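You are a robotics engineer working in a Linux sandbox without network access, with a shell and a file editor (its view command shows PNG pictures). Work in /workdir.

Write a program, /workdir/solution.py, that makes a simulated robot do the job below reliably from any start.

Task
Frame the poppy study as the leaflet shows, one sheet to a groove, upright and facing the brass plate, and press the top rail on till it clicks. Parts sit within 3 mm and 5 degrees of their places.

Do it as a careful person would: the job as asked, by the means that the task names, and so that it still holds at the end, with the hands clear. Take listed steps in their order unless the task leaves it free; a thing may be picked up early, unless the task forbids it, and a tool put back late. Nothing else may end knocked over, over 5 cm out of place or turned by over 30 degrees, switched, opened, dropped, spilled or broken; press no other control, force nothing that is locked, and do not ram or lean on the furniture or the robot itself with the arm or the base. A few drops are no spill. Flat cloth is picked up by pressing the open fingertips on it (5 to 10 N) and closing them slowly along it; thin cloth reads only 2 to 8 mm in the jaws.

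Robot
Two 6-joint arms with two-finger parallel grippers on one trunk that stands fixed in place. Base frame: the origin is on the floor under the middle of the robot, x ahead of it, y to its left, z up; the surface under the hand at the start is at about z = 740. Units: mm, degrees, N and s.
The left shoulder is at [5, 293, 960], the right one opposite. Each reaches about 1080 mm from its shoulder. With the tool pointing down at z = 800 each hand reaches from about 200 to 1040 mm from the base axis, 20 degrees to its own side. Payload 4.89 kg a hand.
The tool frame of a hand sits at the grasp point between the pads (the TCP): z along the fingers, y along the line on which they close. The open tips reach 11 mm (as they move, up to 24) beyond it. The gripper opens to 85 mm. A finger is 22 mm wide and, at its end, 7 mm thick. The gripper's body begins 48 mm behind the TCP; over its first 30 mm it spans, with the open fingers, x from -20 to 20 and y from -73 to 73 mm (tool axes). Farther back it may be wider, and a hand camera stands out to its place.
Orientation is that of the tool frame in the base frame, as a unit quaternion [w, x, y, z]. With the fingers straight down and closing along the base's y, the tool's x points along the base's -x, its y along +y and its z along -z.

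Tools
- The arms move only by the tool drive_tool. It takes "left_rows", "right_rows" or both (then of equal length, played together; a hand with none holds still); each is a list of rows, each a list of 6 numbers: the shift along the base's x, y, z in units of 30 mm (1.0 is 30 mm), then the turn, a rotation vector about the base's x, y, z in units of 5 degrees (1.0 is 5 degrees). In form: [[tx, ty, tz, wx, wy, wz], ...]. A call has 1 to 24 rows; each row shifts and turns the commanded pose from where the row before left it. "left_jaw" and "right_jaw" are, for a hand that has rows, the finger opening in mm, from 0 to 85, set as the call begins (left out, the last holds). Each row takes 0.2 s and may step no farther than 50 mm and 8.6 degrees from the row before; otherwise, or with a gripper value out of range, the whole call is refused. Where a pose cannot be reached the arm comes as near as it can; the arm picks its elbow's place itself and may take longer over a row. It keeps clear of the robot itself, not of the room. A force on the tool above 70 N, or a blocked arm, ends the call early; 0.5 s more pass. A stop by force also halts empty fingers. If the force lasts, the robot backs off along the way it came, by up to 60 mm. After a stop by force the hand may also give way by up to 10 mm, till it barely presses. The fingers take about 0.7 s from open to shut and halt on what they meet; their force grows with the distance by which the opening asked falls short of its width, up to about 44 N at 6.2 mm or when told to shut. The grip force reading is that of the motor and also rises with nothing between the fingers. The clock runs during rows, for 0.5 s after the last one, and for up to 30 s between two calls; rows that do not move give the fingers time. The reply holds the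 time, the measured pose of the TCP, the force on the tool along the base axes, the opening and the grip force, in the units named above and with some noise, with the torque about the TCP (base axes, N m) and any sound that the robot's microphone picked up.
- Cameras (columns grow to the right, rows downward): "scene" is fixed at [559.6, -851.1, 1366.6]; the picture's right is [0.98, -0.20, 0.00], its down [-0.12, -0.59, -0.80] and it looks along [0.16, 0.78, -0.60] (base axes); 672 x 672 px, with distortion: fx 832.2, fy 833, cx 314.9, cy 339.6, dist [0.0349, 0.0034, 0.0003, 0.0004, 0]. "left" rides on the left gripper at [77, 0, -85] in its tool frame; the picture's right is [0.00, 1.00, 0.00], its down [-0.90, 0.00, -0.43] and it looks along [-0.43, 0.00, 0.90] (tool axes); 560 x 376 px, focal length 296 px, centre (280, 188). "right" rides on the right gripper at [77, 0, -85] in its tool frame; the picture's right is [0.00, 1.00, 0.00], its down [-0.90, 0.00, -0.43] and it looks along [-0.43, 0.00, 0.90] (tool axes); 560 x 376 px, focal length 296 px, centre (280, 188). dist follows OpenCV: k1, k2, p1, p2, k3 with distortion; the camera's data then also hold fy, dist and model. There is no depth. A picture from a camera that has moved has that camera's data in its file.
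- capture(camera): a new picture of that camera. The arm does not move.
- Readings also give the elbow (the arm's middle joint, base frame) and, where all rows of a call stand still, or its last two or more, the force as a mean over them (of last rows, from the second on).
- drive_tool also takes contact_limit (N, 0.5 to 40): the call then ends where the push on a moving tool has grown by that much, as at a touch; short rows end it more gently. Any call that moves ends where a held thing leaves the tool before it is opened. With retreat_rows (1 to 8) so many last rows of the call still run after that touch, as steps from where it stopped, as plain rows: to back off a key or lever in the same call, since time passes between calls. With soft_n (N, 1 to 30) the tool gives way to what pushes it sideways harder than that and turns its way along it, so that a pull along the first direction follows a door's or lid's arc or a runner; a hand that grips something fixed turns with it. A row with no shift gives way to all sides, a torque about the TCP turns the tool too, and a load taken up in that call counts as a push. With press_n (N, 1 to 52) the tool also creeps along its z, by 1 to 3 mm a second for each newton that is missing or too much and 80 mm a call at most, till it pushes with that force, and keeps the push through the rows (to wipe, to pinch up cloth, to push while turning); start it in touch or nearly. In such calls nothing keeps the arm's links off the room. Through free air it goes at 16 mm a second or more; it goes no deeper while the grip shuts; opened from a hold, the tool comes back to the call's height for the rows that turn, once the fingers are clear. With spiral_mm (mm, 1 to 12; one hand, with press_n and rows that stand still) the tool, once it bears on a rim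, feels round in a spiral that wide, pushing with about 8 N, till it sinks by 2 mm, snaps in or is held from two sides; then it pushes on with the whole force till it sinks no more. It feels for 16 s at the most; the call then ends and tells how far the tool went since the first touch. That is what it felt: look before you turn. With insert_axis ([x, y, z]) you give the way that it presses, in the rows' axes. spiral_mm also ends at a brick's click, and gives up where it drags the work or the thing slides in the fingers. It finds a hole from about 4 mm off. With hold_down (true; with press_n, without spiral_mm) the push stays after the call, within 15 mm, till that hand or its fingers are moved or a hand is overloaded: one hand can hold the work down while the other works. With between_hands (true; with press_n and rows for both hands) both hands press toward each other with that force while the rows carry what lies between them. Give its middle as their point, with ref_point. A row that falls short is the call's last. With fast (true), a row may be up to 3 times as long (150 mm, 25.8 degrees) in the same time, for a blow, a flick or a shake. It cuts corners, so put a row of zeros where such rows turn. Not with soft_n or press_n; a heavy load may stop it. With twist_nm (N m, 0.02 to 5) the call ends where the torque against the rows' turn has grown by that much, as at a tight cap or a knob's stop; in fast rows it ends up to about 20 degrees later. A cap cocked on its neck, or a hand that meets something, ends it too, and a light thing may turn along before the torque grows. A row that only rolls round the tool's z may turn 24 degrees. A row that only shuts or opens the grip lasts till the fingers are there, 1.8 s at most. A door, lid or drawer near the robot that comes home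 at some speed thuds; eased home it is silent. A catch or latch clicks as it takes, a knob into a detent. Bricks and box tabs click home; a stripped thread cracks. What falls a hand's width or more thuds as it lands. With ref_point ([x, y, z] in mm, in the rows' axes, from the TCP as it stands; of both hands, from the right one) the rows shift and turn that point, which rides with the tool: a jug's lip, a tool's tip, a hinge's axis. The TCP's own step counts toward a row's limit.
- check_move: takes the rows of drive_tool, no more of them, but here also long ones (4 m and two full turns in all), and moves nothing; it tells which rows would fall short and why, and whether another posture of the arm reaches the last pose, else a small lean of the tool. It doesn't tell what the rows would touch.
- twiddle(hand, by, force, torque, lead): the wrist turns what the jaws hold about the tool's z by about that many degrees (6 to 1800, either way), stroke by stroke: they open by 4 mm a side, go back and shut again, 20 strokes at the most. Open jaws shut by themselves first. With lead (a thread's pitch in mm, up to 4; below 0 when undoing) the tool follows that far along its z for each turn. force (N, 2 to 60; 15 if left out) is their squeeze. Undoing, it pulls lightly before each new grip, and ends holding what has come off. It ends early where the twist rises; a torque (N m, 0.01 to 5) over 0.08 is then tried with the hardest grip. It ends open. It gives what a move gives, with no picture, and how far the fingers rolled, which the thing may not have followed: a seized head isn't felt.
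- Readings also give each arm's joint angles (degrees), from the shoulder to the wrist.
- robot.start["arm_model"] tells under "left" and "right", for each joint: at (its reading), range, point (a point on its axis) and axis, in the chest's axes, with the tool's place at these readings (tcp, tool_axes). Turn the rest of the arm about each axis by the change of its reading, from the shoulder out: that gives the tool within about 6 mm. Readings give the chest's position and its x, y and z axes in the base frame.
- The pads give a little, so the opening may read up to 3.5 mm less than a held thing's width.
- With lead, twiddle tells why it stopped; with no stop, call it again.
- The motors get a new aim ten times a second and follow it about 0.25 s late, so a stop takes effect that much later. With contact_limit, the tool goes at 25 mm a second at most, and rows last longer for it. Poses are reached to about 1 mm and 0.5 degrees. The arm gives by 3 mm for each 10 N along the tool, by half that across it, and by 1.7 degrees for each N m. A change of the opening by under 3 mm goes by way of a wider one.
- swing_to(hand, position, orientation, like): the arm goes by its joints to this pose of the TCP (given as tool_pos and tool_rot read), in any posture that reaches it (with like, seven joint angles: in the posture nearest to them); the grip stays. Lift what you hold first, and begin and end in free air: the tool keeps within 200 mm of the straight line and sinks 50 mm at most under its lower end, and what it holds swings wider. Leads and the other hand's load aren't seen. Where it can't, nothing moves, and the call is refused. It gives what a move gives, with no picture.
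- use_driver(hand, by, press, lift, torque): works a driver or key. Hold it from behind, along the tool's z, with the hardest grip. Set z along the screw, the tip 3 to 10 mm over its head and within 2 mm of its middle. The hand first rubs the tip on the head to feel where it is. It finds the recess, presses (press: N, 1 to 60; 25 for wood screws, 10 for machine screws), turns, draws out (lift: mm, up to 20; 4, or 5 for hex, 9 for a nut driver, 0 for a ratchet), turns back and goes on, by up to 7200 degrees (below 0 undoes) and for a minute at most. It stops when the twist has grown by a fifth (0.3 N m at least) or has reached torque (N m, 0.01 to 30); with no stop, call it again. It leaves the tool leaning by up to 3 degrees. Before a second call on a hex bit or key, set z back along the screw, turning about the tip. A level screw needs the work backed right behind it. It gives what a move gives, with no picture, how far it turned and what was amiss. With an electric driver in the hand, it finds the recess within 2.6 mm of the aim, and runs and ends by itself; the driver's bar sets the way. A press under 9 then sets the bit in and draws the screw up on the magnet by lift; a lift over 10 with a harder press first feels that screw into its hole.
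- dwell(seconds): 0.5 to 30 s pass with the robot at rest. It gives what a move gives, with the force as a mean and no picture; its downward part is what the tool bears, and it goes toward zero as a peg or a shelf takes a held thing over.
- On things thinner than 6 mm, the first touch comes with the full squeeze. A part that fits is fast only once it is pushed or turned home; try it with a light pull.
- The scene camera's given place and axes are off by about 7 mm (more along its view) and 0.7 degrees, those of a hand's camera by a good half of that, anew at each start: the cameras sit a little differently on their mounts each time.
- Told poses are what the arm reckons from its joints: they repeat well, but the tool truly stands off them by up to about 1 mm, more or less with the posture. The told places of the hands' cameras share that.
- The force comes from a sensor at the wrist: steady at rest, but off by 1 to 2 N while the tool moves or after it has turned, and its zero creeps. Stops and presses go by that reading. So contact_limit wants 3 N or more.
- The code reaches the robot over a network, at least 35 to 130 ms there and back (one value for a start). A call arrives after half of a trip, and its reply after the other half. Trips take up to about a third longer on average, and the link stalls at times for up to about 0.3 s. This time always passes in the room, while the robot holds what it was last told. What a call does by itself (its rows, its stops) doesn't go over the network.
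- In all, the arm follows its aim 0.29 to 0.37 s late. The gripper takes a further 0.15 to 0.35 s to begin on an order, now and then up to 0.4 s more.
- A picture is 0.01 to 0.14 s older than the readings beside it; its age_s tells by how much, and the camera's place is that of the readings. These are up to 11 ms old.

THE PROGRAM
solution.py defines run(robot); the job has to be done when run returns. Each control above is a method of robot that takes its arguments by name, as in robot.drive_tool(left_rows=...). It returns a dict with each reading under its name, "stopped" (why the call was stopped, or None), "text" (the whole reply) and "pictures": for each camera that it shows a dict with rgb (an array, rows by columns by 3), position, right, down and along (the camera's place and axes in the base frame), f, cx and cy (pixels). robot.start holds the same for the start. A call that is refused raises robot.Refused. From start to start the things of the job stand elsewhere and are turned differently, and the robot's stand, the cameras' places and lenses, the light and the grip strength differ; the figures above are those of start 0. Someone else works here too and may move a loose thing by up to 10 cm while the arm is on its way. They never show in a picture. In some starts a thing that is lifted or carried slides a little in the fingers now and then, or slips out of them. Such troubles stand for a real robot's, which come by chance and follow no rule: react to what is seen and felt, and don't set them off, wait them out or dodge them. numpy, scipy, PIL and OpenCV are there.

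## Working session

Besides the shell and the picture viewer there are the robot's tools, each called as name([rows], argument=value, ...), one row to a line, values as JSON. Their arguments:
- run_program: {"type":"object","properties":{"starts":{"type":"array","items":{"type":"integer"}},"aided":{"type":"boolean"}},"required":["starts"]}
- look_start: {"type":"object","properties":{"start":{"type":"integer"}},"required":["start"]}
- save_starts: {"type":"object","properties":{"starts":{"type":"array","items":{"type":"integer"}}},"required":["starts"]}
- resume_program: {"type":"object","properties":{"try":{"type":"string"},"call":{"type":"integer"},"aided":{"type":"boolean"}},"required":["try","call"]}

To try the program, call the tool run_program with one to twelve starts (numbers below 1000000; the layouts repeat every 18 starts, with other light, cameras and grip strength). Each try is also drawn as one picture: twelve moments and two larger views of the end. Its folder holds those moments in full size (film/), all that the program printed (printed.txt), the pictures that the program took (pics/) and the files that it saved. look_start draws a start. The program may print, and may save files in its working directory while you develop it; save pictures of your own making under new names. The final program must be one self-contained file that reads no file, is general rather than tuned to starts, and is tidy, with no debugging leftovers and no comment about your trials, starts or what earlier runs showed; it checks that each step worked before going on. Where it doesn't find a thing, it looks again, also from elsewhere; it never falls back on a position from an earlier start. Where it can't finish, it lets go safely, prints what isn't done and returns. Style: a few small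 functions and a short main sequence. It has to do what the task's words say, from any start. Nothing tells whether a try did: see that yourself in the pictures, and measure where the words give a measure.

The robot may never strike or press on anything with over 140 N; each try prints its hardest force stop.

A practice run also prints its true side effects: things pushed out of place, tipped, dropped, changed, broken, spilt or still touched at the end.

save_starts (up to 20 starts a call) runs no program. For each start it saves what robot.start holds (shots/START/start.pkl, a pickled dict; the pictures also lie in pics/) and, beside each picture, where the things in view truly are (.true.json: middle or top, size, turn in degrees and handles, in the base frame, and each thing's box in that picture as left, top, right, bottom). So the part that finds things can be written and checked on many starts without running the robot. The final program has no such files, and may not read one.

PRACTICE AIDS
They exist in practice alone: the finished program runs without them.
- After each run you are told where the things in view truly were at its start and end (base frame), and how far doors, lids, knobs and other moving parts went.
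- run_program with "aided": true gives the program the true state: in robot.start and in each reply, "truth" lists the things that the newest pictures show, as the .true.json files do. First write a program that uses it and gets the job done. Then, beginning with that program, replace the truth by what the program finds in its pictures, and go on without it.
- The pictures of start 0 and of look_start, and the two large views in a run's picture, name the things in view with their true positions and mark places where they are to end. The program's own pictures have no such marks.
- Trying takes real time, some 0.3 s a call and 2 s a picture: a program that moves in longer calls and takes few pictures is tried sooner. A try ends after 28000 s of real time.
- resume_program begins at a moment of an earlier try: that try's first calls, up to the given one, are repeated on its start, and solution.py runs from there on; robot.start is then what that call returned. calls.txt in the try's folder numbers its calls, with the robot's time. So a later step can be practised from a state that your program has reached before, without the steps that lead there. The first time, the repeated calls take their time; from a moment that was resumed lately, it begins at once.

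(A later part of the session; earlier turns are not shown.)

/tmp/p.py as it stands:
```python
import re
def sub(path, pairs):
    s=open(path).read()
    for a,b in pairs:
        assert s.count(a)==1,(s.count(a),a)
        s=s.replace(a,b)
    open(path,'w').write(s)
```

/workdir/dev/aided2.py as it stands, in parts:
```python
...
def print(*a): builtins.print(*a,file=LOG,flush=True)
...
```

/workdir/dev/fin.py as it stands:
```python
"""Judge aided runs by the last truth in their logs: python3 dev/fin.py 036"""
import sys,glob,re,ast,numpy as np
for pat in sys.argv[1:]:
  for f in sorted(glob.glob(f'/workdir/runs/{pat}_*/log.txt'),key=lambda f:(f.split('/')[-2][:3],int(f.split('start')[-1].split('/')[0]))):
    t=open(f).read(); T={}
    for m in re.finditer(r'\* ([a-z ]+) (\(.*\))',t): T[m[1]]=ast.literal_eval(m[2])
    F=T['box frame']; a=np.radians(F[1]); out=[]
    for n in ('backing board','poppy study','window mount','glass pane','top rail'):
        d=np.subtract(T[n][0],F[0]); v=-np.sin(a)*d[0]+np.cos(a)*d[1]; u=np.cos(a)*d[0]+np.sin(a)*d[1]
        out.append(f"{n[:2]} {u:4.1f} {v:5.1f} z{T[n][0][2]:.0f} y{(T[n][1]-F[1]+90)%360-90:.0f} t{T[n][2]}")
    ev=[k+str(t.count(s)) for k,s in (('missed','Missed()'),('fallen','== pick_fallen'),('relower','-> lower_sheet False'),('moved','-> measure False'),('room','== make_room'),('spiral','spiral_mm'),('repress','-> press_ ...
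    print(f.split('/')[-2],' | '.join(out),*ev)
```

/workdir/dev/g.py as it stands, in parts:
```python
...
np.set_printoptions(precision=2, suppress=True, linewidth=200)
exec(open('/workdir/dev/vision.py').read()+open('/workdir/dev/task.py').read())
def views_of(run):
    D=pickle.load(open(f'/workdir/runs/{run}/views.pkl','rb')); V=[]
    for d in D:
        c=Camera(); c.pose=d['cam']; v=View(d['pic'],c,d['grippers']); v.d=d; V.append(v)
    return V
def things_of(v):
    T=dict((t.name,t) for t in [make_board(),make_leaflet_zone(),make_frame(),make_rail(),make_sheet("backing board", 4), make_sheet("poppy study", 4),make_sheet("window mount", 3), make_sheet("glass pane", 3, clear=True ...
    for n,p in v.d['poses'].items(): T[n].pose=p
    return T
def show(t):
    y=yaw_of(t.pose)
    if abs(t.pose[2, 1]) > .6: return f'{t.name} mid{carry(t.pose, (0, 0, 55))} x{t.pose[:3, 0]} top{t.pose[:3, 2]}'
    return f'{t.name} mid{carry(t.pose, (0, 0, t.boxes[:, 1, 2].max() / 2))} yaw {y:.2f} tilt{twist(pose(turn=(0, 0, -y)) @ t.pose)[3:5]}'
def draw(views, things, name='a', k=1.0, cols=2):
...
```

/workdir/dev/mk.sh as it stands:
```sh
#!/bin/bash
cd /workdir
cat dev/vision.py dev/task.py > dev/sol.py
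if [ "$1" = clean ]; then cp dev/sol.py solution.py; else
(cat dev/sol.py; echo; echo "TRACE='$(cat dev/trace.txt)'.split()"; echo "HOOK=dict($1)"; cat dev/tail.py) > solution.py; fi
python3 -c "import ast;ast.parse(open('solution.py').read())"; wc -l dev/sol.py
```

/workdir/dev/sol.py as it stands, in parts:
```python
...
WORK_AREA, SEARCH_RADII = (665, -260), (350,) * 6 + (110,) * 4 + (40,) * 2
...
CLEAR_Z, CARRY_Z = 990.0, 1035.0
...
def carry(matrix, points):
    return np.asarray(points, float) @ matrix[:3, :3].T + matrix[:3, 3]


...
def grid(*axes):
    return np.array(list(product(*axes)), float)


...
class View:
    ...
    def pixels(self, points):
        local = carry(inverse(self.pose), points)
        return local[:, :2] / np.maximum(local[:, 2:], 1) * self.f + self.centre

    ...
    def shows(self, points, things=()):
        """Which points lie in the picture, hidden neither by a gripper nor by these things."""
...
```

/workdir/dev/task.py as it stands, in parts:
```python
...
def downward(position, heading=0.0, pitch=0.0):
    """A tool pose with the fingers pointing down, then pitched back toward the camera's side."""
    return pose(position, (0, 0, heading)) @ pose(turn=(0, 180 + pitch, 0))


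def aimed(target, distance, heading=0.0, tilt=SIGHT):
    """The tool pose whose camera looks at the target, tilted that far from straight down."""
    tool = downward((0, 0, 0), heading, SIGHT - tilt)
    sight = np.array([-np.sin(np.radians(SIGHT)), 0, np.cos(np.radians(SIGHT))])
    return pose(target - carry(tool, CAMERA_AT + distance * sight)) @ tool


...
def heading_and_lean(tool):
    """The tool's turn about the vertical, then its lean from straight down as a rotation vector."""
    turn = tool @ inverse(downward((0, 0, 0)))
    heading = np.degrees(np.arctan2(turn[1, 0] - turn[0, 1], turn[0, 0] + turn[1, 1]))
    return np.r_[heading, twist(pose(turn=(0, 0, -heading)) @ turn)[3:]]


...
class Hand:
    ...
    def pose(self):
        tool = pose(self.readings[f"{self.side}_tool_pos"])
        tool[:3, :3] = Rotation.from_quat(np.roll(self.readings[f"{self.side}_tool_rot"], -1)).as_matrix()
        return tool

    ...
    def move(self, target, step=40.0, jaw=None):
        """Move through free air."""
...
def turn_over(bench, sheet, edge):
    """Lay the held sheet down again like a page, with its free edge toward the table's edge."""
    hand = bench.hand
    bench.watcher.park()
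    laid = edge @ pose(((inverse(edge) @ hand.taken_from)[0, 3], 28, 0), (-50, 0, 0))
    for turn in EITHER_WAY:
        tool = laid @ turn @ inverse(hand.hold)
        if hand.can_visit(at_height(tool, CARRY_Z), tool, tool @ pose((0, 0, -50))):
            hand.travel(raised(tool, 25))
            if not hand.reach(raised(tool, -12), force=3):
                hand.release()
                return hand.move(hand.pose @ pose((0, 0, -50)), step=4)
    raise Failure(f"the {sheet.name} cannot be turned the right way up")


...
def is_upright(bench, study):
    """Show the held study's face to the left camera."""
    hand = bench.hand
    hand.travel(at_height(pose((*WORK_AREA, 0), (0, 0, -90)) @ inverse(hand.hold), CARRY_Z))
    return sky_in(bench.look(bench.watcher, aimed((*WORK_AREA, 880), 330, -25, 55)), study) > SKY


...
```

```bash
cd /workdir && python3 dev/fin.py 039; for s in 38 45; do echo ---- $s; sed -n '/== scoop/,$p' runs/039_start$s/log.txt | cut -c1-190 | head -70; done; echo ---- 47;  sed -n '/== scoop/,/== lower_sheet/p' runs/039_start47/log.txt | grep -v "view\|check" | cut -c1-190 | head -60
```

```text
039_start38 ba -0.2  14.0 z830 y0 t0 | po 412.5 -136.8 z742 y183 t90 | wi 205.6  25.6 z803 y1 t0 | gl -204.6 -84.6 z803 y0 t0 | to -223.5 -146.9 z757 y170 t0 missed2 fallen1 reboard2
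039_start41 ba  0.5  13.6 z830 y0 t0 | po 44.6 494.4 z742 y109 t90 | wi -83.7 146.3 z803 y105 t0 | gl 119.8 -226.7 z803 y104 t0 | to 147.5 -175.8 z757 y-77 t0 fallen1 reboard5
039_start45 ba -0.0  13.0 z830 y0 t0 | po -451.0 265.0 z742 y181 t90 | wi -193.0  32.0 z803 y180 t7 | gl 217.0 149.0 z803 y180 t0 | to 72.0 218.0 z757 y10 t0 fallen1 reboard5
039_start47 ba -1.4  13.3 z830 y0 t0 | po -0.5   4.1 z830 y0 t0 | wi -0.5  -4.0 z830 y0 t0 | gl -0.7 -14.0 z830 y0 t0 | to -0.0   0.0 z896 y0 t0 missed1 fallen2 relower3 spiral1
---- 38
  == scoop poppy study
   check every row is in reach
   #140 256.1 r [493.2, -722.4, 989.7] -86.5 F [-3.1, 6.8, 1.8] gap 52.3 0.0 {'right_jaw': 52}  
   #141 258.2 r [493.7, -722.3, 749.7] -86.9 F [-3.1, 6.5, 1.9] gap 52.3 0.0 {'right_jaw': 52}  
   #142 260.3 r [528.1, -720.6, 751.8] -86.9 F [0.5, 0.2, -0.3] gap 52.3 0.0 {'contact_limit': 5.0}  
   #143 262.6 r [530.4, -721.0, 789.4] -86.5 F [-0.3, 0.0, -0.1] gap 52.3 0.2 {'contact_limit': 5.0}  
         * poppy study ([570.0, -719.0, 756.0], -88.0, 104, [740.0, 771.0])
   #144 265.1 r [530.3, -721.0, 789.7] -87.7 F [0.3, 0.4, 2.7] gap 3.9 39.1 {'right_jaw': 0}  
         * poppy study ([581.0, -718.0, 766.0], -88.0, 116, [740.0, 791.0])
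   #145 267.3 r [530.4, -720.3, 889.4] -86.2 F [0.0, 0.0, -0.6] gap 3.9 38.8   
         * poppy study ([580.0, -718.0, 864.0], -87.0, 117, [836.0, 892.0])
   #146 270.0 r [620.0, -718.3, 1035.5] -88.1 F [-1.6, 1.0, -1.8] gap 3.9 39.6   
         * poppy study ([621.0, -718.0, 980.0], -88.0, 180, [925.0, 1035.0])
  == is_upright poppy study
   #147 275.8 r [666.4, -258.3, 1035.6] 89.8 F [8.4, -13.3, -2.7] gap 3.9 39.1   
         * poppy study ([667.0, -260.0, 980.0], 90.0, 179, [924.0, 1036.0])
   #148 279.4 l [523.5, -192.6, 1053.1] -25.1 F [-0.6, -1.0, 1.3] gap 85.0 0.1   
         * poppy study ([667.0, -259.0, 980.0], 90.0, 179, [923.0, 1036.0])
         * poppy study ([667.0, -259.0, 980.0], 90.0, 179, [924.0, 1036.0])
   view 37 left
   colour poppy study [ 78.88 105.92  70.78]
   colour poppy study [136.08 160.9  182.68]
   sky 37 -0.53
  -> is_upright False
  == turn_over poppy study
   #150 283.0 l [448.7, 299.0, 1100.2] 0.0 F [0.4, -0.2, 0.2] gap 85.0 0.1   
   check every row is in reach
   #152 286.4 r [650.6, -718.3, 1034.9] 90.2 F [10.7, -11.7, -5.1] gap 3.9 39.0   
         * poppy study ([608.0, -719.0, 999.0], 91.0, 130, [962.0, 1037.0])
   #153 288.5 r [651.2, -717.6, 830.2] 90.5 F [10.9, -11.7, -5.0] gap 3.9 38.9   
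         * poppy study ([609.0, -719.0, 794.0], 91.0, 130, [757.0, 832.0])
   #154 290.2 r [651.4, -717.7, 813.5] 90.4 F [0.4, 0.8, -0.9] gap 3.9 39.1 {'contact_limit': 3} STOP  the force on the tool changed by as much as  
         * poppy study ([609.0, -719.0, 778.0], 91.0, 130, [740.0, 815.0])
   #155 292.2 r [651.2, -717.6, 813.1] 89.9 F [0.3, 0.8, 0.1] gap 21.8 0.1 {'right_jaw': 21.9}  
         * poppy study ([611.0, -719.0, 773.0], 91.0, 125, [740.0, 806.0])
   #156 295.7 r [690.2, -715.9, 845.9] 89.9 F [-0.4, 0.3, -0.1] gap 21.8 0.1   ['heard: thud']
         * poppy study ([623.0, -719.0, 742.0], 92.0, 90, [740.0, 744.0])
  !! pick_fallen Missed()
 #157 297.8 r [690.3, -715.9, 845.7] 89.9 F [-0.5, 0.0, -0.3] gap 40.2 0.0 {'right_jaw': 39.8}  
 == pick_from_stand poppy study
  #158 299.3 r [689.1, -716.0, 957.0] 89.9 F [-0.1, 0.5, -0.3] gap 40.2 0.0   
  #159 300.3 r [686.9, -715.1, 966.9] 89.8 F [0.1, 0.4, 0.0] gap 40.2 0.1   
  !! pick_from_stand Failure('the right hand cannot get to [ 690. -716.  990.]')
 !! frame_sheet Failure('the right hand cannot get to [ 690. -716.  990.]')
#160 301.2 r [685.2, -714.1, 977.2] 89.5 F [0.2, 0.2, -0.4] gap 40.2 0.1   
#161 302.1 r [683.0, -713.3, 986.3] 89.6 F [0.2, 0.7, 0.1] gap 40.2 0.0   
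cpu 25.121162867
---- 45
  == scoop poppy study
   check every row is in reach
   #140 251.6 r [444.1, -721.1, 990.2] 92.2 F [1.6, -0.3, -0.9] gap 51.6 0.0 {'right_jaw': 52}  
   #141 253.6 r [443.7, -719.4, 752.8] 92.2 F [1.2, 0.2, -1.2] gap 51.6 0.0 {'right_jaw': 52}  
   #142 255.8 r [479.1, -719.6, 753.6] 92.2 F [-0.3, -0.1, 0.2] gap 51.6 0.1 {'contact_limit': 5.0}  
   #143 258.1 r [482.5, -718.6, 791.7] 92.2 F [1.4, 0.0, -0.5] gap 51.6 0.5 {'contact_limit': 5.0}  
         * poppy study ([521.0, -719.0, 757.0], -90.0, 106, [740.0, 774.0])
   #144 260.5 r [482.3, -718.6, 792.2] 91.6 F [1.7, -0.2, 2.0] gap 4.0 23.7 {'right_jaw': 0}  
         * poppy study ([532.0, -718.0, 767.0], -89.0, 117, [740.0, 793.0])
   #145 262.4 r [482.2, -718.5, 891.1] 93.0 F [1.3, -0.9, -1.1] gap 4.0 23.0   
         * poppy study ([532.0, -718.0, 865.0], -89.0, 118, [835.0, 894.0])
   #146 265.0 r [571.3, -719.4, 1036.1] 90.9 F [3.2, 3.4, 1.5] gap 4.0 23.5   
         * poppy study ([571.0, -719.0, 980.0], -89.0, 179, [924.0, 1036.0])
  == is_upright poppy study
   #147 270.4 r [665.8, -259.7, 1035.3] -89.7 F [-3.8, -4.3, -0.5] gap 4.0 22.7   
         * poppy study ([666.0, -260.0, 979.0], 90.0, 179, [923.0, 1035.0])
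   #148 273.9 l [522.8, -194.7, 1054.0] -25.1 F [0.2, -0.8, 0.4] gap 85.2 0.0   
         * poppy study ([666.0, -261.0, 979.0], 90.0, 179, [923.0, 1035.0])
   view 37 left
   !! colour_of Failure('the poppy study is hidden')
   !! sky_in Failure('the poppy study is hidden')
   !! is_upright Failure('the poppy study is hidden')
  !! pick_fallen Failure('the poppy study is hidden')
 !! frame_sheet Failure('the poppy study is hidden')
#150 279.4 r [480.8, -718.2, 1036.0] 91.2 F [0.2, 0.3, -0.7] gap 4.0 22.8   
      * poppy study ([531.0, -718.0, 1009.0], -89.0, 118, [982.0, 1037.0])
#151 280.2 r [480.9, -718.3, 1035.8] 91.1 F [0.6, 0.3, -0.4] gap 4.0 23.4   
      * poppy study ([531.0, -718.0, 1009.0], -89.0, 118, [981.0, 1037.0])
#152 282.3 r [482.3, -718.6, 826.4] 93.0 F [0.3, 0.3, -0.8] gap 4.0 23.1   
      * poppy study ([532.0, -718.0, 800.0], -89.0, 118, [771.0, 829.0])
#153 284.3 r [482.1, -718.9, 793.1] 91.2 F [-0.3, -0.7, 1.8] gap 4.0 23.2 {'contact_limit': 5.0}  
      * poppy study ([532.0, -718.0, 767.0], -89.0, 117, [740.0, 794.0])
#154 286.1 r [482.1, -718.7, 792.2] 92.1 F [0.9, -0.3, -0.4] gap 22.0 0.1 {'right_jaw': 22.0}  
      * poppy study ([531.0, -718.0, 762.0], -89.0, 112, [740.0, 785.0])
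#155 288.4 r [482.2, -718.6, 1035.4] 92.1 F [0.3, -0.2, -0.5] gap 22.0 0.1   ['heard: thud']
      * poppy study ([532.0, -719.0, 742.0], -89.0, 90, [740.0, 744.0])
#156 291.8 l [449.6, 299.3, 1099.2] -0.2 F [0.2, -0.2, 0.5] gap 85.2 0.1   
cpu 26.830867478
---- 47
  == scoop poppy study
   #135 249.2 r [443.7, -713.5, 990.0] -94.6 F [1.5, 0.8, 0.3] gap 52.1 0.1 {'right_jaw': 52}  
   #136 251.4 r [443.0, -713.8, 749.2] -94.7 F [1.3, 0.6, -0.3] gap 52.1 0.1 {'right_jaw': 52}  
   #137 253.7 r [479.9, -717.5, 751.3] -94.0 F [-0.6, 0.1, 0.2] gap 52.1 0.1 {'contact_limit': 5.0}  
   #138 256.0 r [480.5, -716.6, 789.8] -95.0 F [0.1, 0.0, -0.1] gap 52.1 0.0 {'contact_limit': 5.0}  
         * poppy study ([519.0, -719.0, 756.0], -95.0, 105, [740.0, 772.0])
   #139 258.5 r [480.5, -716.7, 789.8] -95.0 F [-0.1, 0.0, 0.2] gap 4.0 34.7 {'right_jaw': 0}  
         * poppy study ([530.0, -720.0, 766.0], -95.0, 116, [740.0, 792.0])
   #140 260.4 r [481.1, -716.6, 889.7] -92.9 F [0.2, 0.8, 0.1] gap 4.0 35.0   
         * poppy study ([530.0, -720.0, 866.0], -94.0, 116, [839.0, 893.0])
   #141 263.1 r [570.2, -723.9, 1035.0] -94.6 F [-2.3, -4.6, -2.0] gap 4.0 34.8   
         * poppy study ([571.0, -724.0, 980.0], -95.0, 179, [925.0, 1036.0])
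  == is_upright poppy study
   #142 268.6 r [665.6, -260.2, 1034.6] 89.6 F [-0.6, 2.6, 1.3] gap 4.0 34.7   
         * poppy study ([666.0, -260.0, 980.0], 90.0, 180, [925.0, 1035.0])
   #143 269.4 r [665.7, -260.3, 1034.6] 90.0 F [-0.5, 3.1, 0.8] gap 4.0 34.5   
   #144 272.9 l [522.7, -194.7, 1053.2] -25.0 F [-0.5, 0.1, -2.8] gap 85.2 0.0   
         * poppy study ([666.0, -261.0, 980.0], 90.0, 180, [925.0, 1035.0])
   colour poppy study [65.04 82.12 44.07]
   colour poppy study [116.25 135.82 160.31]
   sky 37 -0.79
  -> is_upright False
  == turn_over poppy study
   #146 276.5 l [450.5, 300.8, 1100.3] 0.0 F [-0.2, -0.6, -0.1] gap 85.2 0.1   
         * poppy study ([666.0, -260.0, 980.0], 90.0, 180, [925.0, 1035.0])
   #148 280.0 r [602.4, -725.2, 1034.9] 89.6 F [-2.4, 0.5, 1.6] gap 4.0 35.0   
         * poppy study ([561.0, -725.0, 1000.0], 90.0, 130, [963.0, 1037.0])
   #149 282.1 r [601.6, -723.7, 829.6] 89.8 F [-2.4, -0.4, 2.2] gap 4.0 34.9   
         * poppy study ([560.0, -723.0, 794.0], 90.0, 130, [757.0, 831.0])
   #150 283.9 r [601.6, -724.8, 812.2] 89.8 F [0.9, 0.4, -0.5] gap 4.0 35.3 {'contact_limit': 3} STOP  the force on the tool changed by as much as  
         * poppy study ([560.0, -724.0, 777.0], 90.0, 130, [740.0, 814.0])
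   #151 285.8 r [601.5, -724.7, 812.3] 89.8 F [0.9, 0.5, -0.4] gap 22.0 0.2 {'right_jaw': 22.0}  
         * poppy study ([563.0, -724.0, 773.0], 90.0, 125, [740.0, 807.0])
   #152 289.3 r [640.9, -723.9, 844.2] 89.8 F [0.5, 0.1, 0.4] gap 22.0 0.0   
         * poppy study ([575.0, -724.0, 742.0], 89.0, 90, [740.0, 744.0])
  !! pick_fallen Missed()
 #153 291.4 r [640.9, -724.0, 844.2] 89.8 F [0.2, 0.2, 0.3] gap 40.0 0.1 {'right_jaw': 40.0}  
 == pick_from_stand poppy study
  #154 293.1 r [640.5, -724.4, 990.6] 89.8 F [0.8, 0.4, 0.8] gap 40.0 0.1   
  #155 296.6 r [585.4, -479.8, 985.1] 0.9 F [2.4, 0.8, -1.7] gap 38.1 0.1 {'right_jaw': 38}  
  #157 299.9 r [652.4, -479.6, 990.0] 90.9 F [1.7, 3.0, -0.4] gap 38.1 0.1   
  #158 301.2 r [650.6, -479.8, 937.1] 90.8 F [1.8, 2.9, -0.3] gap 38.1 0.1   
  fit [38, 39] framing board mid[ 692.8  -273.41  755.72] yaw -89.19 tilt[-0. -0.] [0.78 0.84]
  best_fit [38, 39] 9 0.43 poppy study mid[ 650.31 -451.69  802.55] yaw -89.57 tilt[-0.05 -0.16]
  == find_board
   #160 302.9 r [650.2, -479.7, 990.5] 90.8 F [1.5, 3.0, -1.0] gap 38.1 0.0   
   #161 306.1 r [629.2, -273.7, 1119.5] -0.1 F [0.6, -1.3, -2.2] gap 38.1 0.2   
   #163 307.9 r [757.9, -273.3, 1118.9] -0.0 F [0.7, -0.4, -2.1] gap 38.1 0.0   
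   best_fit [40, 41] 26 0.84 framing board mid[ 693.01 -274.16  755.77] yaw -89.17 tilt[ 0. -0.]
  misfit 0.81 [0.76 0.26 0.04 0.   0.   0.01]
 -> pick_from_stand False
 == pick_fallen poppy study
  == find_fallen poppy study
   #165 314.1 r [541.3, -720.5, 1120.6] -0.0 F [0.6, -0.9, -1.9] gap 38.1 0.0   
   #167 316.0 r [665.7, -719.4, 1120.1] -0.0 F [0.7, -0.4, -1.9] gap 38.1 0.1   
   best_fit [42, 43] 78 0.98 poppy study mid[ 574.51 -724.    741.08] x[-0.01 -1.   -0.  ] top[-1.    0.01  0.01]
  == find_table_edge poppy study
   #169 320.5 r [573.4, -700.5, 1042.8] 0.0 F [0.9, -0.9, -1.8] gap 38.1 0.0   
   #171 321.7 r [593.4, -700.0, 1042.3] 0.0 F [0.5, -1.1, -2.8] gap 38.1 0.0   
   #173 322.9 r [627.9, -700.2, 1041.6] -0.0 F [0.4, -0.8, -2.1] gap 38.1 0.0   
```

```bash
cd /workdir && cat > /tmp/a.py <<'E'
exec(open('/workdir/dev/g.py').read())
vs=[views_of('039_start45')[37],views_of('039_start47')[37]]
for v in vs:
    T=things_of(v); s=T['poppy study']; print(show(s))
    for z in (92,18):
        w=carry(s.pose,grid(range(-60,61,5),(0,),(z-6,z,z+6))); print(z,v.shows(w,[]).mean(), v.pixels(w)[[0,-1]])
        g=v.grippers
        for k in (0,1):
            v.grippers=g[k:k+1]; print('  ',k,v.shows(w,[]).mean())
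        v.grippers=g
draw(vs,[s])
E
python3 /tmp/a.py; grep -n "lower_sheet\|STOP\|support\|spiral" runs/039_start47/log.txt | cut -c1-210 | tail -50
```

```text
poppy study mid[ 665.86 -259.16  989.84] yaw -89.68 tilt[0.08 0.14]
92 0.13333333333333333 [[349.01 251.85]
 [228.2  274.89]]
   0 0.68
   1 0.17333333333333334
18 1.0 [[341.78 173.25]
 [233.45 204.37]]
   0 1.0
   1 1.0
poppy study mid[ 666.02 -260.41  989.06] yaw -90.00 tilt[ 0.41 -0.33]
92 0.6 [[352.25 255.33]
 [228.66 279.75]]
   0 0.68
   1 0.88
18 1.0 [[343.64 175.28]
 [233.39 207.65]]
   0 1.0
   1 1.0
40: support [7] box frame 0.92
68: == lower_sheet backing board
79:    support [10] box frame 0.98
95:    support [12] box frame 0.97
108:  support [14] box frame 0.84
109: -> lower_sheet True
114:  #42 72.1 r [706.5, -295.1, 908.4] 7.0 F [-0.5, 0.4, 1.2] gap 0.0 28.7 {'contact_limit': 4} STOP  the force on the tool changed by as much as  
183:   #85 144.5 r [703.2, -412.4, 791.7] 1.1 F [-0.3, 0.9, 1.3] gap 30.4 0.1 {'contact_limit': 3} STOP  the force on the tool changed by as much as  
204:   #98 174.4 r [706.4, -573.9, 772.9] -3.0 F [0.6, 0.3, 1.4] gap 30.1 0.4 {'contact_limit': 3} STOP  the force on the tool changed by as much as  
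222:   #110 196.3 r [746.3, -660.6, 765.8] 85.5 F [0.0, 0.1, 0.4] gap 30.1 0.3 {'contact_limit': 3} STOP  the force on the tool changed by as much as  
242:   #123 227.5 r [520.2, -598.7, 766.0] -4.5 F [-0.2, -0.1, 0.9] gap 30.1 0.1 {'contact_limit': 3} STOP  the force on the tool changed by as much as  
292:   #150 283.9 r [601.6, -724.8, 812.2] 89.8 F [0.9, 0.4, -0.5] gap 4.0 35.3 {'contact_limit': 3} STOP  the force on the tool changed by as much as  
337:   #178 331.1 r [621.4, -724.3, 766.0] 89.4 F [-0.5, 0.7, 0.6] gap 30.1 0.2 {'contact_limit': 3} STOP  the force on the tool changed by as much as  
386: == lower_sheet poppy study
397:    support [51] box frame 0.96
413:    support [53] box frame 0.95
426:  support [55] box frame 0.89
427: -> lower_sheet True
433:  #219 404.1 r [702.9, -286.0, 908.3] 6.9 F [0.3, -0.4, 1.0] gap 0.0 29.3 {'contact_limit': 4} STOP  the force on the tool changed by as much as  
452: == lower_sheet window mount
465:    support [58] box frame 0.92
481:    support [60] box frame 0.92
494:  support [62] box frame 0.94
495: -> lower_sheet True
501:  #246 450.6 r [703.7, -278.0, 908.6] 6.9 F [0.2, 0.5, 1.0] gap 0.0 29.3 {'contact_limit': 4} STOP  the force on the tool changed by as much as  
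519: == lower_sheet glass pane
530:    support [65] box frame 0.93
546:    support [67] box frame 0.92
554:  #267 485.3 r [701.9, -266.8, 991.0] 6.2 F [1.3, 0.3, 0.8] gap 2.8 34.0 {'contact_limit': 4} STOP  the force on the tool changed by as much as  
556: -> lower_sheet False
570: == lower_sheet glass pane
582:    support [71] box frame 0.91
599:    support [73] box frame 0.91
607:  #283 507.6 r [702.1, -267.1, 990.3] 6.5 F [0.4, 0.3, 0.0] gap 2.8 34.1 {'contact_limit': 4} STOP  the force on the tool changed by as much as  
609: -> lower_sheet False
621: == lower_sheet glass pane
635:    support [77] box frame 0.92
653:    support [79] box frame 0.93
661:  #299 529.9 r [701.9, -269.1, 988.5] 6.5 F [0.0, -0.6, -0.9] gap 2.8 34.0 {'contact_limit': 4} STOP  the force on the tool changed by as much as  
663: -> lower_sheet False
679: == lower_sheet glass pane
693:    support [83] box frame 0.92
709:    support [85] box frame 0.93
722:  support [87] box frame 0.90
723: -> lower_sheet True
729:  #321 564.7 r [702.7, -268.6, 908.6] 6.5 F [0.6, -0.6, 1.6] gap 0.0 28.2 {'contact_limit': 4} STOP  the force on the tool changed by as much as  
780:    support [95] box frame 0.98
796:    support [97] box frame 0.94
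804:  #356 618.0 r [703.9, -280.9, 920.0] 6.4 F [0.2, -0.8, -1.4] gap 44.0 38.3 {'contact_limit': 6} STOP  the force on the tool changed by as much as  
807:  #357 620.5 r [703.8, -281.5, 911.2] 6.5 F [-0.3, 0.1, 0.7] gap 44.0 38.4 {'press_n': 10, 'spiral_mm': 4} STOP  it sank and bears again, or is held from two ['the right tool went since the first touch: [0.
```

View /workdir/v/a.png

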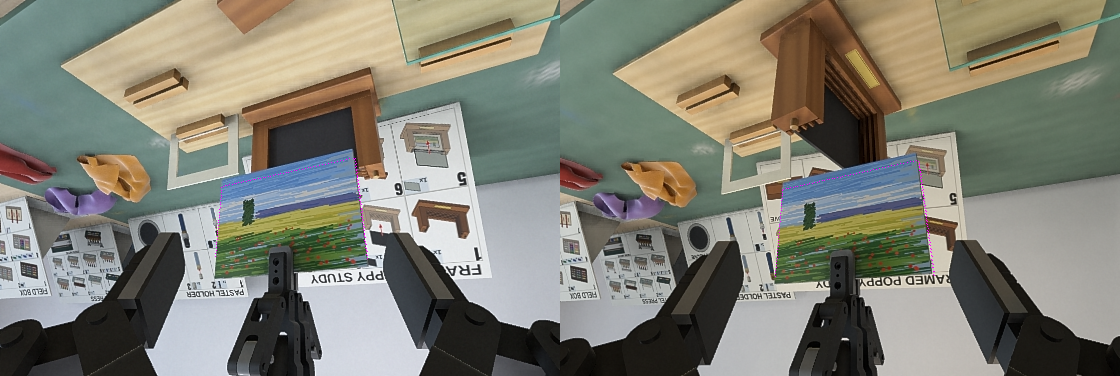

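```bash
cd /workdir && sed -n 503,725p runs/039_start47/log.txt | grep -v "view\|==\|->" | cut -c1-190 | head -150
```

```text
  #247 454.1 l [450.5, 299.6, 1100.7] 0.1 F [-0.5, -0.9, -0.7] gap 85.2 0.0   
  #248 455.5 r [703.0, -277.9, 989.7] 6.9 F [-0.2, -0.1, 0.2] gap 0.0 31.1   
  #249 457.8 r [580.2, -71.1, 985.7] 0.6 F [1.1, 2.2, 0.4] gap 38.1 0.0 {'right_jaw': 38}  
  #251 461.2 r [644.5, -69.1, 990.2] 91.1 F [0.7, 3.6, 1.4] gap 38.1 0.1   
  #252 462.5 r [645.2, -70.5, 937.7] 90.6 F [1.1, 3.7, 1.8] gap 38.1 0.0   
  fit [63, 64] framing board mid[ 692.93 -274.23  755.68] yaw -89.12 tilt[-0. -0.] [0.69 0.82]
  best_fit [63, 64] 9 0.81 glass pane mid[644.85 -69.27 802.3 ] yaw -89.18 tilt[0.05 0.05]
  #254 464.4 r [644.9, -69.4, 888.8] 91.1 F [0.9, 3.6, 2.1] gap 38.1 0.2   
  #255 466.6 r [645.2, -69.2, 852.7] 90.6 F [0.3, -0.4, -0.8] gap 38.1 0.1 {'contact_limit': 5.0}  
  #256 468.9 r [645.2, -69.2, 852.6] 90.6 F [0.4, 0.1, -0.7] gap 2.8 34.7 {'right_jaw': 0}  
 #257 471.8 r [645.2, -69.2, 1034.8] 90.6 F [0.2, -0.5, -1.9] gap 2.8 33.9   
       * glass pane ([645.0, -69.0, 985.0], -89.0, 0, [930.0, 1040.0])
   #258 474.9 r [701.2, -268.7, 1031.8] 6.7 F [-0.9, -3.6, -3.3] gap 2.8 34.2   
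         * glass pane ([701.0, -268.0, 982.0], -173.0, 0, [927.0, 1037.0])
    #259 478.4 l [688.7, -126.3, 1051.1] -85.2 F [1.2, 0.3, -3.7] gap 85.2 0.1   
    fit [65, 66] framing board mid[ 692.89 -273.93  755.65] yaw -89.18 tilt[-0. -0.] [0.76 0.95]
    fit [65, 66] box frame mid[ 703.15 -281.63  816.91] yaw -173.26 tilt[ 0.01 -0.01] [0.93 0.89]
    fit [65, 66] cam [-3.88  1.35 -1.48  0.11 -0.1   0.31]
    support [65] box frame 0.93
    best_fit [65] 9 0.92 glass pane mid[ 700.25 -268.99  981.61] yaw -173.34 tilt[ 0.25 -0.67]
    fit [65, 66] box frame mid[ 703.18 -281.62  816.9 ] yaw -173.26 tilt[ 0.01 -0.01] [0.93 0.89]
    fit [65, 66] glass pane mid[ 700.13 -269.58  981.16] yaw -173.17 tilt[ 0.28 -0.56] [0.91 0.39]
    fit [65, 66] cam [-3.85  1.79 -1.18  0.19 -0.1   0.31]
   #262 480.7 r [701.6, -266.7, 1010.4] 6.7 F [-0.5, -3.5, -2.7] gap 2.8 34.0   
         * glass pane ([702.0, -266.0, 961.0], -173.0, 1, [905.0, 1017.0])
   #263 482.0 r [702.1, -268.1, 995.1] 6.7 F [-0.2, -0.3, -1.5] gap 2.8 34.7 {'contact_limit': 5.0}  
         * glass pane ([703.0, -267.0, 946.0], -173.0, 1, [889.0, 1002.0])
    fit [67, 68] framing board mid[ 692.76 -273.85  755.63] yaw -89.18 tilt[-0.  0.] [0.75 0.97]
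    fit [67, 68] box frame mid[ 703.17 -281.5   816.89] yaw -173.26 tilt[ 0.01 -0.01] [0.92 0.97]
    fit [67, 68] cam [-3.21  1.31 -1.47  0.07 -0.17  0.26]
    support [67] box frame 0.92
    best_fit [67] 9 0.88 glass pane mid[ 702.68 -268.38  945.81] yaw -173.18 tilt[-0.45  0.43]
    fit [67, 68] box frame mid[ 703.16 -281.49  816.88] yaw -173.26 tilt[ 0.01 -0.01] [0.92 0.97]
    fit [67, 68] glass pane mid[ 702.72 -268.55  945.73] yaw -173.14 tilt[-0.3   0.43] [0.89 0.45]
    fit [67, 68] cam [-3.22  1.61 -1.35  0.13 -0.18  0.26]
   #266 483.9 r [701.7, -266.9, 994.9] 6.2 F [-0.4, -0.1, -1.2] gap 2.8 34.2   
         * glass pane ([702.0, -266.0, 945.0], -174.0, 1, [890.0, 1001.0])
  #267 485.3 r [701.9, -266.8, 991.0] 6.2 F [1.3, 0.3, 0.8] gap 2.8 34.0 {'contact_limit': 4} STOP  the force on the tool changed by as much as  
        * glass pane ([702.0, -266.0, 941.0], -174.0, 0, [886.0, 997.0])
  #268 488.8 l [449.9, 300.6, 1100.9] -0.0 F [-0.7, -0.8, -0.6] gap 85.2 0.1   
        * glass pane ([701.0, -266.0, 941.0], -174.0, 0, [886.0, 997.0])
  #269 490.1 r [701.3, -267.0, 1035.1] 6.2 F [0.2, 0.4, -1.4] gap 2.8 34.3   
        * glass pane ([702.0, -266.0, 985.0], -174.0, 1, [930.0, 1041.0])
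  #270 491.6 r [635.4, -281.1, 1119.6] 0.3 F [0.5, -0.4, -1.0] gap 2.8 33.6   
        * glass pane ([629.0, -281.0, 1070.0], -180.0, 7, [1006.0, 1134.0])
  #272 493.3 r [761.3, -281.5, 1119.7] 0.2 F [-0.6, -0.5, -1.4] gap 2.8 34.1   
        * glass pane ([755.0, -281.0, 1070.0], -180.0, 7, [1007.0, 1134.0])
        * glass pane ([755.0, -281.0, 1071.0], -180.0, 7, [1007.0, 1134.0])
  best_fit [69, 70] 26 0.94 box frame mid[ 703.23 -281.82  816.31] yaw -173.25 tilt[-0. -0.]
   #274 497.0 r [700.5, -267.6, 1029.5] 6.4 F [0.4, -0.4, -1.9] gap 2.8 34.1   
         * glass pane ([701.0, -267.0, 980.0], -173.0, 1, [925.0, 1035.0])
    #275 500.5 l [689.2, -125.8, 1051.5] -84.8 F [1.3, 0.7, -3.8] gap 85.2 0.0   
          * glass pane ([701.0, -267.0, 980.0], -173.0, 1, [924.0, 1035.0])
    fit [71, 72] framing board mid[ 693.13 -274.02  755.6 ] yaw -89.19 tilt[-0.  0.] [0.77 0.97]
    fit [71, 72] box frame mid[ 703.4  -281.64  816.32] yaw -173.21 tilt[ 0. -0.] [0.91 0.92]
    fit [71, 72] cam [-2.73  0.77 -1.83  0.07 -0.2   0.27]
    support [71] box frame 0.91
    best_fit [71] 9 0.89 glass pane mid[ 700.66 -268.17  978.49] yaw -173.35 tilt[-0.21 -0.19]
    fit [71, 72] box frame mid[ 703.36 -281.62  816.31] yaw -173.22 tilt[ 0. -0.] [0.9  0.92]
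    fit [71, 72] glass pane mid[ 700.29 -268.41  978.22] yaw -173.28 tilt[-0.07 -0.19] [0.9  0.46]
    fit [71, 72] cam [-2.7   1.08 -1.5   0.14 -0.22  0.28]
   #278 502.7 r [702.7, -267.9, 1010.7] 6.4 F [0.1, -0.1, -1.2] gap 2.8 34.1   
         * glass pane ([703.0, -267.0, 961.0], -173.0, 1, [905.0, 1016.0])
   #279 504.2 r [701.2, -267.2, 995.7] 6.4 F [-0.2, 0.3, -1.1] gap 2.8 34.0 {'contact_limit': 5.0}  
         * glass pane ([701.0, -267.0, 946.0], -173.0, 1, [890.0, 1001.0])
          * glass pane ([701.0, -267.0, 946.0], -173.0, 1, [891.0, 1001.0])
    fit [73, 74] framing board mid[ 692.97 -274.2   755.58] yaw -89.17 tilt[-0.  0.] [0.76 0.98]
    fit [73, 74] box frame mid[ 703.26 -281.78  816.31] yaw -173.25 tilt[ 0. -0.] [0.91 0.99]
    fit [73, 74] cam [-3.01  0.37 -1.85 -0.02 -0.15  0.3 ]
    support [73] box frame 0.91
    best_fit [73] 9 0.94 glass pane mid[ 701.23 -268.01  945.24] yaw -173.29 tilt[0.02 0.39]
    fit [73, 74] box frame mid[ 703.15 -281.77  816.31] yaw -173.26 tilt[ 0. -0.] [0.92 0.99]
    fit [73, 74] glass pane mid[ 701.68 -268.13  944.96] yaw -173.30 tilt[0.15 0.67] [0.9  0.44]
    fit [73, 74] cam [-3.1   0.69 -1.8   0.04 -0.17  0.34]
   #282 506.1 r [702.3, -267.1, 994.6] 6.4 F [-0.2, 0.0, -1.4] gap 2.8 34.2   
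         * glass pane ([702.0, -266.0, 945.0], -173.0, 0, [890.0, 1000.0])
  #283 507.6 r [702.1, -267.1, 990.3] 6.5 F [0.4, 0.3, 0.0] gap 2.8 34.1 {'contact_limit': 4} STOP  the force on the tool changed by as much as  
        * glass pane ([702.0, -266.0, 941.0], -173.0, 0, [885.0, 996.0])
  #284 511.1 l [449.9, 300.6, 1099.6] -0.0 F [-0.5, -1.0, -0.2] gap 85.2 0.1   
  #285 512.4 r [701.8, -267.0, 1034.9] 6.4 F [0.5, -0.1, -1.1] gap 2.8 34.4   
        * glass pane ([701.0, -266.0, 985.0], -173.0, 0, [930.0, 1041.0])
  #286 513.9 r [636.1, -282.3, 1119.7] 0.2 F [-0.5, -0.7, -1.1] gap 2.8 34.2   
        * glass pane ([630.0, -282.0, 1070.0], -180.0, 7, [1007.0, 1134.0])
  #288 515.6 r [760.4, -281.4, 1119.7] -0.2 F [-0.9, -1.1, -1.4] gap 2.8 34.4   
        * glass pane ([754.0, -281.0, 1070.0], 180.0, 7, [1006.0, 1135.0])
  best_fit [75, 76] 26 0.92 box frame mid[ 703.   -281.7   816.58] yaw -173.23 tilt[-0.  0.]
   #290 519.2 r [701.2, -268.2, 1031.6] 6.4 F [0.3, 0.3, -0.7] gap 2.8 33.8   
         * glass pane ([701.0, -267.0, 982.0], -173.0, 1, [926.0, 1038.0])
    #291 522.7 l [688.8, -125.6, 1051.2] -85.2 F [1.1, 0.2, -3.6] gap 85.2 0.0   
          * glass pane ([701.0, -267.0, 982.0], -173.0, 1, [926.0, 1037.0])
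          * glass pane ([700.0, -267.0, 982.0], -173.0, 1, [926.0, 1037.0])
          * glass pane ([701.0, -267.0, 982.0], -173.0, 1, [926.0, 1037.0])
    fit [77, 78] framing board mid[ 693.05 -274.17  755.55] yaw -89.17 tilt[-0.  0.] [0.76 0.95]
    fit [77, 78] box frame mid[ 703.24 -281.73  816.58] yaw -173.19 tilt[ 0. -0.] [0.92 0.84]
    fit [77, 78] cam [-3.41  0.81 -1.51  0.05 -0.11  0.29]
    support [77] box frame 0.92
    best_fit [77] 9 0.96 glass pane mid[ 700.03 -268.94  981.25] yaw -173.29 tilt[-0.23 -0.71]
    fit [77, 78] box frame mid[ 703.23 -281.73  816.57] yaw -173.18 tilt[ 0. -0.] [0.92 0.84]
    fit [77, 78] glass pane mid[ 699.4  -268.83  981.59] yaw -173.36 tilt[-0.19 -0.47] [0.95 0.46]
    fit [77, 78] cam [-3.37  1.22 -1.12  0.14 -0.11  0.27]
   #294 525.1 r [703.1, -266.9, 1009.1] 6.5 F [0.3, 0.1, -1.1] gap 2.8 34.0   
         * glass pane ([703.0, -266.0, 960.0], -173.0, 0, [904.0, 1015.0])
   #295 526.4 r [703.4, -267.8, 995.5] 7.0 F [0.0, 0.1, -0.5] gap 2.8 34.3 {'contact_limit': 5.0}  
         * glass pane ([704.0, -267.0, 946.0], -173.0, 1, [891.0, 1001.0])
          * glass pane ([703.0, -267.0, 946.0], -173.0, 1, [891.0, 1001.0])
          * glass pane ([704.0, -267.0, 946.0], -173.0, 1, [890.0, 1001.0])
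    fit [79, 80] framing board mid[ 692.99 -274.08  755.53] yaw -89.17 tilt[-0.    0.01] [0.76 0.99]
    fit [79, 80] box frame mid[ 703.23 -281.77  816.56] yaw -173.21 tilt[ 0. -0.] [0.93 0.97]
    fit [79, 80] cam [-3.26  0.97 -1.51  0.02 -0.12  0.29]
    support [79] box frame 0.93
    best_fit [79] 9 0.93 glass pane mid[ 703.75 -268.41  945.17] yaw -172.78 tilt[0.16 0.47]
    fit [79, 80] box frame mid[ 703.12 -281.76  816.55] yaw -173.22 tilt[ 0. -0.] [0.91 0.98]
    fit [79, 80] glass pane mid[ 703.51 -268.06  945.34] yaw -172.88 tilt[0.52 0.47] [0.92 0.68]
    fit [79, 80] cam [-3.33  1.32 -1.43  0.08 -0.13  0.31]
   #298 528.4 r [701.6, -268.5, 993.6] 6.3 F [0.2, -0.1, -1.3] gap 2.8 34.0   
         * glass pane ([701.0, -267.0, 944.0], -174.0, 1, [888.0, 1000.0])
  #299 529.9 r [701.9, -269.1, 988.5] 6.5 F [0.0, -0.6, -0.9] gap 2.8 34.0 {'contact_limit': 4} STOP  the force on the tool changed by as much as  
        * glass pane ([702.0, -268.0, 939.0], -173.0, 1, [883.0, 994.0])
  #300 533.4 l [449.8, 299.2, 1099.4] -0.2 F [-0.7, -0.7, -0.5] gap 85.2 0.1   
        * box frame ([703.0, -281.0, 822.0], -173.0, 0, [748.0, 896.0])
        * glass pane ([701.0, -267.0, 938.0], -173.0, 1, [883.0, 994.0])
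        * poppy study ([704.0, -285.0, 830.0], -173.0, 0, [775.0, 885.0])
        * backing board ([706.0, -294.0, 830.0], -173.0, 0, [775.0, 885.0])
  #301 534.7 r [701.9, -268.2, 1035.3] 6.5 F [0.1, 0.4, -1.3] gap 2.8 34.5   
        * glass pane ([701.0, -267.0, 986.0], -173.0, 1, [930.0, 1041.0])
  #302 536.2 r [635.4, -281.8, 1119.9] -0.2 F [-0.3, -1.3, -1.4] gap 2.8 34.3   
        * glass pane ([629.0, -281.0, 1071.0], 180.0, 7, [1007.0, 1134.0])
  #304 538.0 r [760.7, -282.1, 1118.9] 0.2 F [-0.6, -0.3, -1.8] gap 2.8 34.8   
        * glass pane ([754.0, -281.0, 1070.0], -180.0, 7, [1005.0, 1134.0])
  best_fit [81, 82] 26 0.93 box frame mid[ 703.01 -281.52  816.56] yaw -173.33 tilt[-0. -0.]
   #306 541.5 r [702.0, -267.8, 1031.4] 6.5 F [0.1, -0.2, -0.3] gap 2.8 34.1   
         * glass pane ([701.0, -267.0, 982.0], -173.0, 1, [926.0, 1037.0])
    #307 545.0 l [688.5, -125.4, 1051.2] -84.8 F [1.4, 0.5, -3.7] gap 85.2 0.1   
          * glass pane ([701.0, -267.0, 981.0], -173.0, 1, [925.0, 1037.0])
          * glass pane ([701.0, -267.0, 981.0], -173.0, 1, [926.0, 1037.0])
          * glass pane ([701.0, -267.0, 981.0], -173.0, 1, [925.0, 1037.0])
    fit [83, 84] framing board mid[ 692.99 -274.08  755.5 ] yaw -89.16 tilt[-0.01  0.01] [0.76 0.95]
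    fit [83, 84] box frame mid[ 703.2  -281.2   816.57] yaw -173.27 tilt[ 0. -0.] [0.92 0.84]
    fit [83, 84] cam [-2.95  0.83 -1.46  0.09 -0.15  0.27]
    support [83] box frame 0.92
    best_fit [83] 9 0.88 glass pane mid[ 700.62 -267.71  979.5 ] yaw -173.35 tilt[ 0.07 -0.34]
    fit [83, 84] box frame mid[ 703.22 -281.19  816.56] yaw -173.25 tilt[ 0. -0.] [0.91 0.84]
    fit [83, 84] glass pane mid[ 700.54 -268.22  981.1 ] yaw -173.33 tilt[-0.01 -0.63] [0.91 0.68]
    fit [83, 84] cam [-2.86  1.28 -1.11  0.17 -0.14  0.22]
   #310 547.3 r [702.6, -268.0, 1009.6] 6.5 F [0.0, 0.2, -1.1] gap 2.8 34.3   
         * glass pane ([703.0, -266.0, 960.0], -173.0, 1, [905.0, 1015.0])
   #311 548.8 r [702.4, -267.0, 994.0] 6.5 F [-0.4, -0.3, -2.1] gap 2.8 34.3 {'contact_limit': 5.0}  
         * glass pane ([703.0, -266.0, 945.0], -173.0, 1, [889.0, 1000.0])
    fit [85, 86] framing board mid[ 693.1  -274.42  755.51] yaw -89.18 tilt[-0.01  0.01] [0.77 0.98]
    fit [85, 86] box frame mid[ 703.17 -281.58  816.56] yaw -173.29 tilt[ 0. -0.] [0.93 0.83]
```

```bash
cd /workdir && cat > /tmp/e.py <<'E'
exec(open('/tmp/p.py').read())
sub('/workdir/dev/task.py',[
("aimed((*WORK_AREA, 880), 330, -25, 55)","aimed((*WORK_AREA, 940), 330, -25, 55)"),
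('''                return hand.move(hand.pose @ pose((0, 0, -50)), step=4)
''','''                hand.move(hand.pose @ pose((0, 0, -50)), step=4)
                return hand.move(downward((*tool[:2, 3], CLEAR_Z), heading_and_lean(tool)[0]))
'''),
])
E
python3 /tmp/e.py; dev/mk.sh
```

```text
1096 dev/sol.py
```

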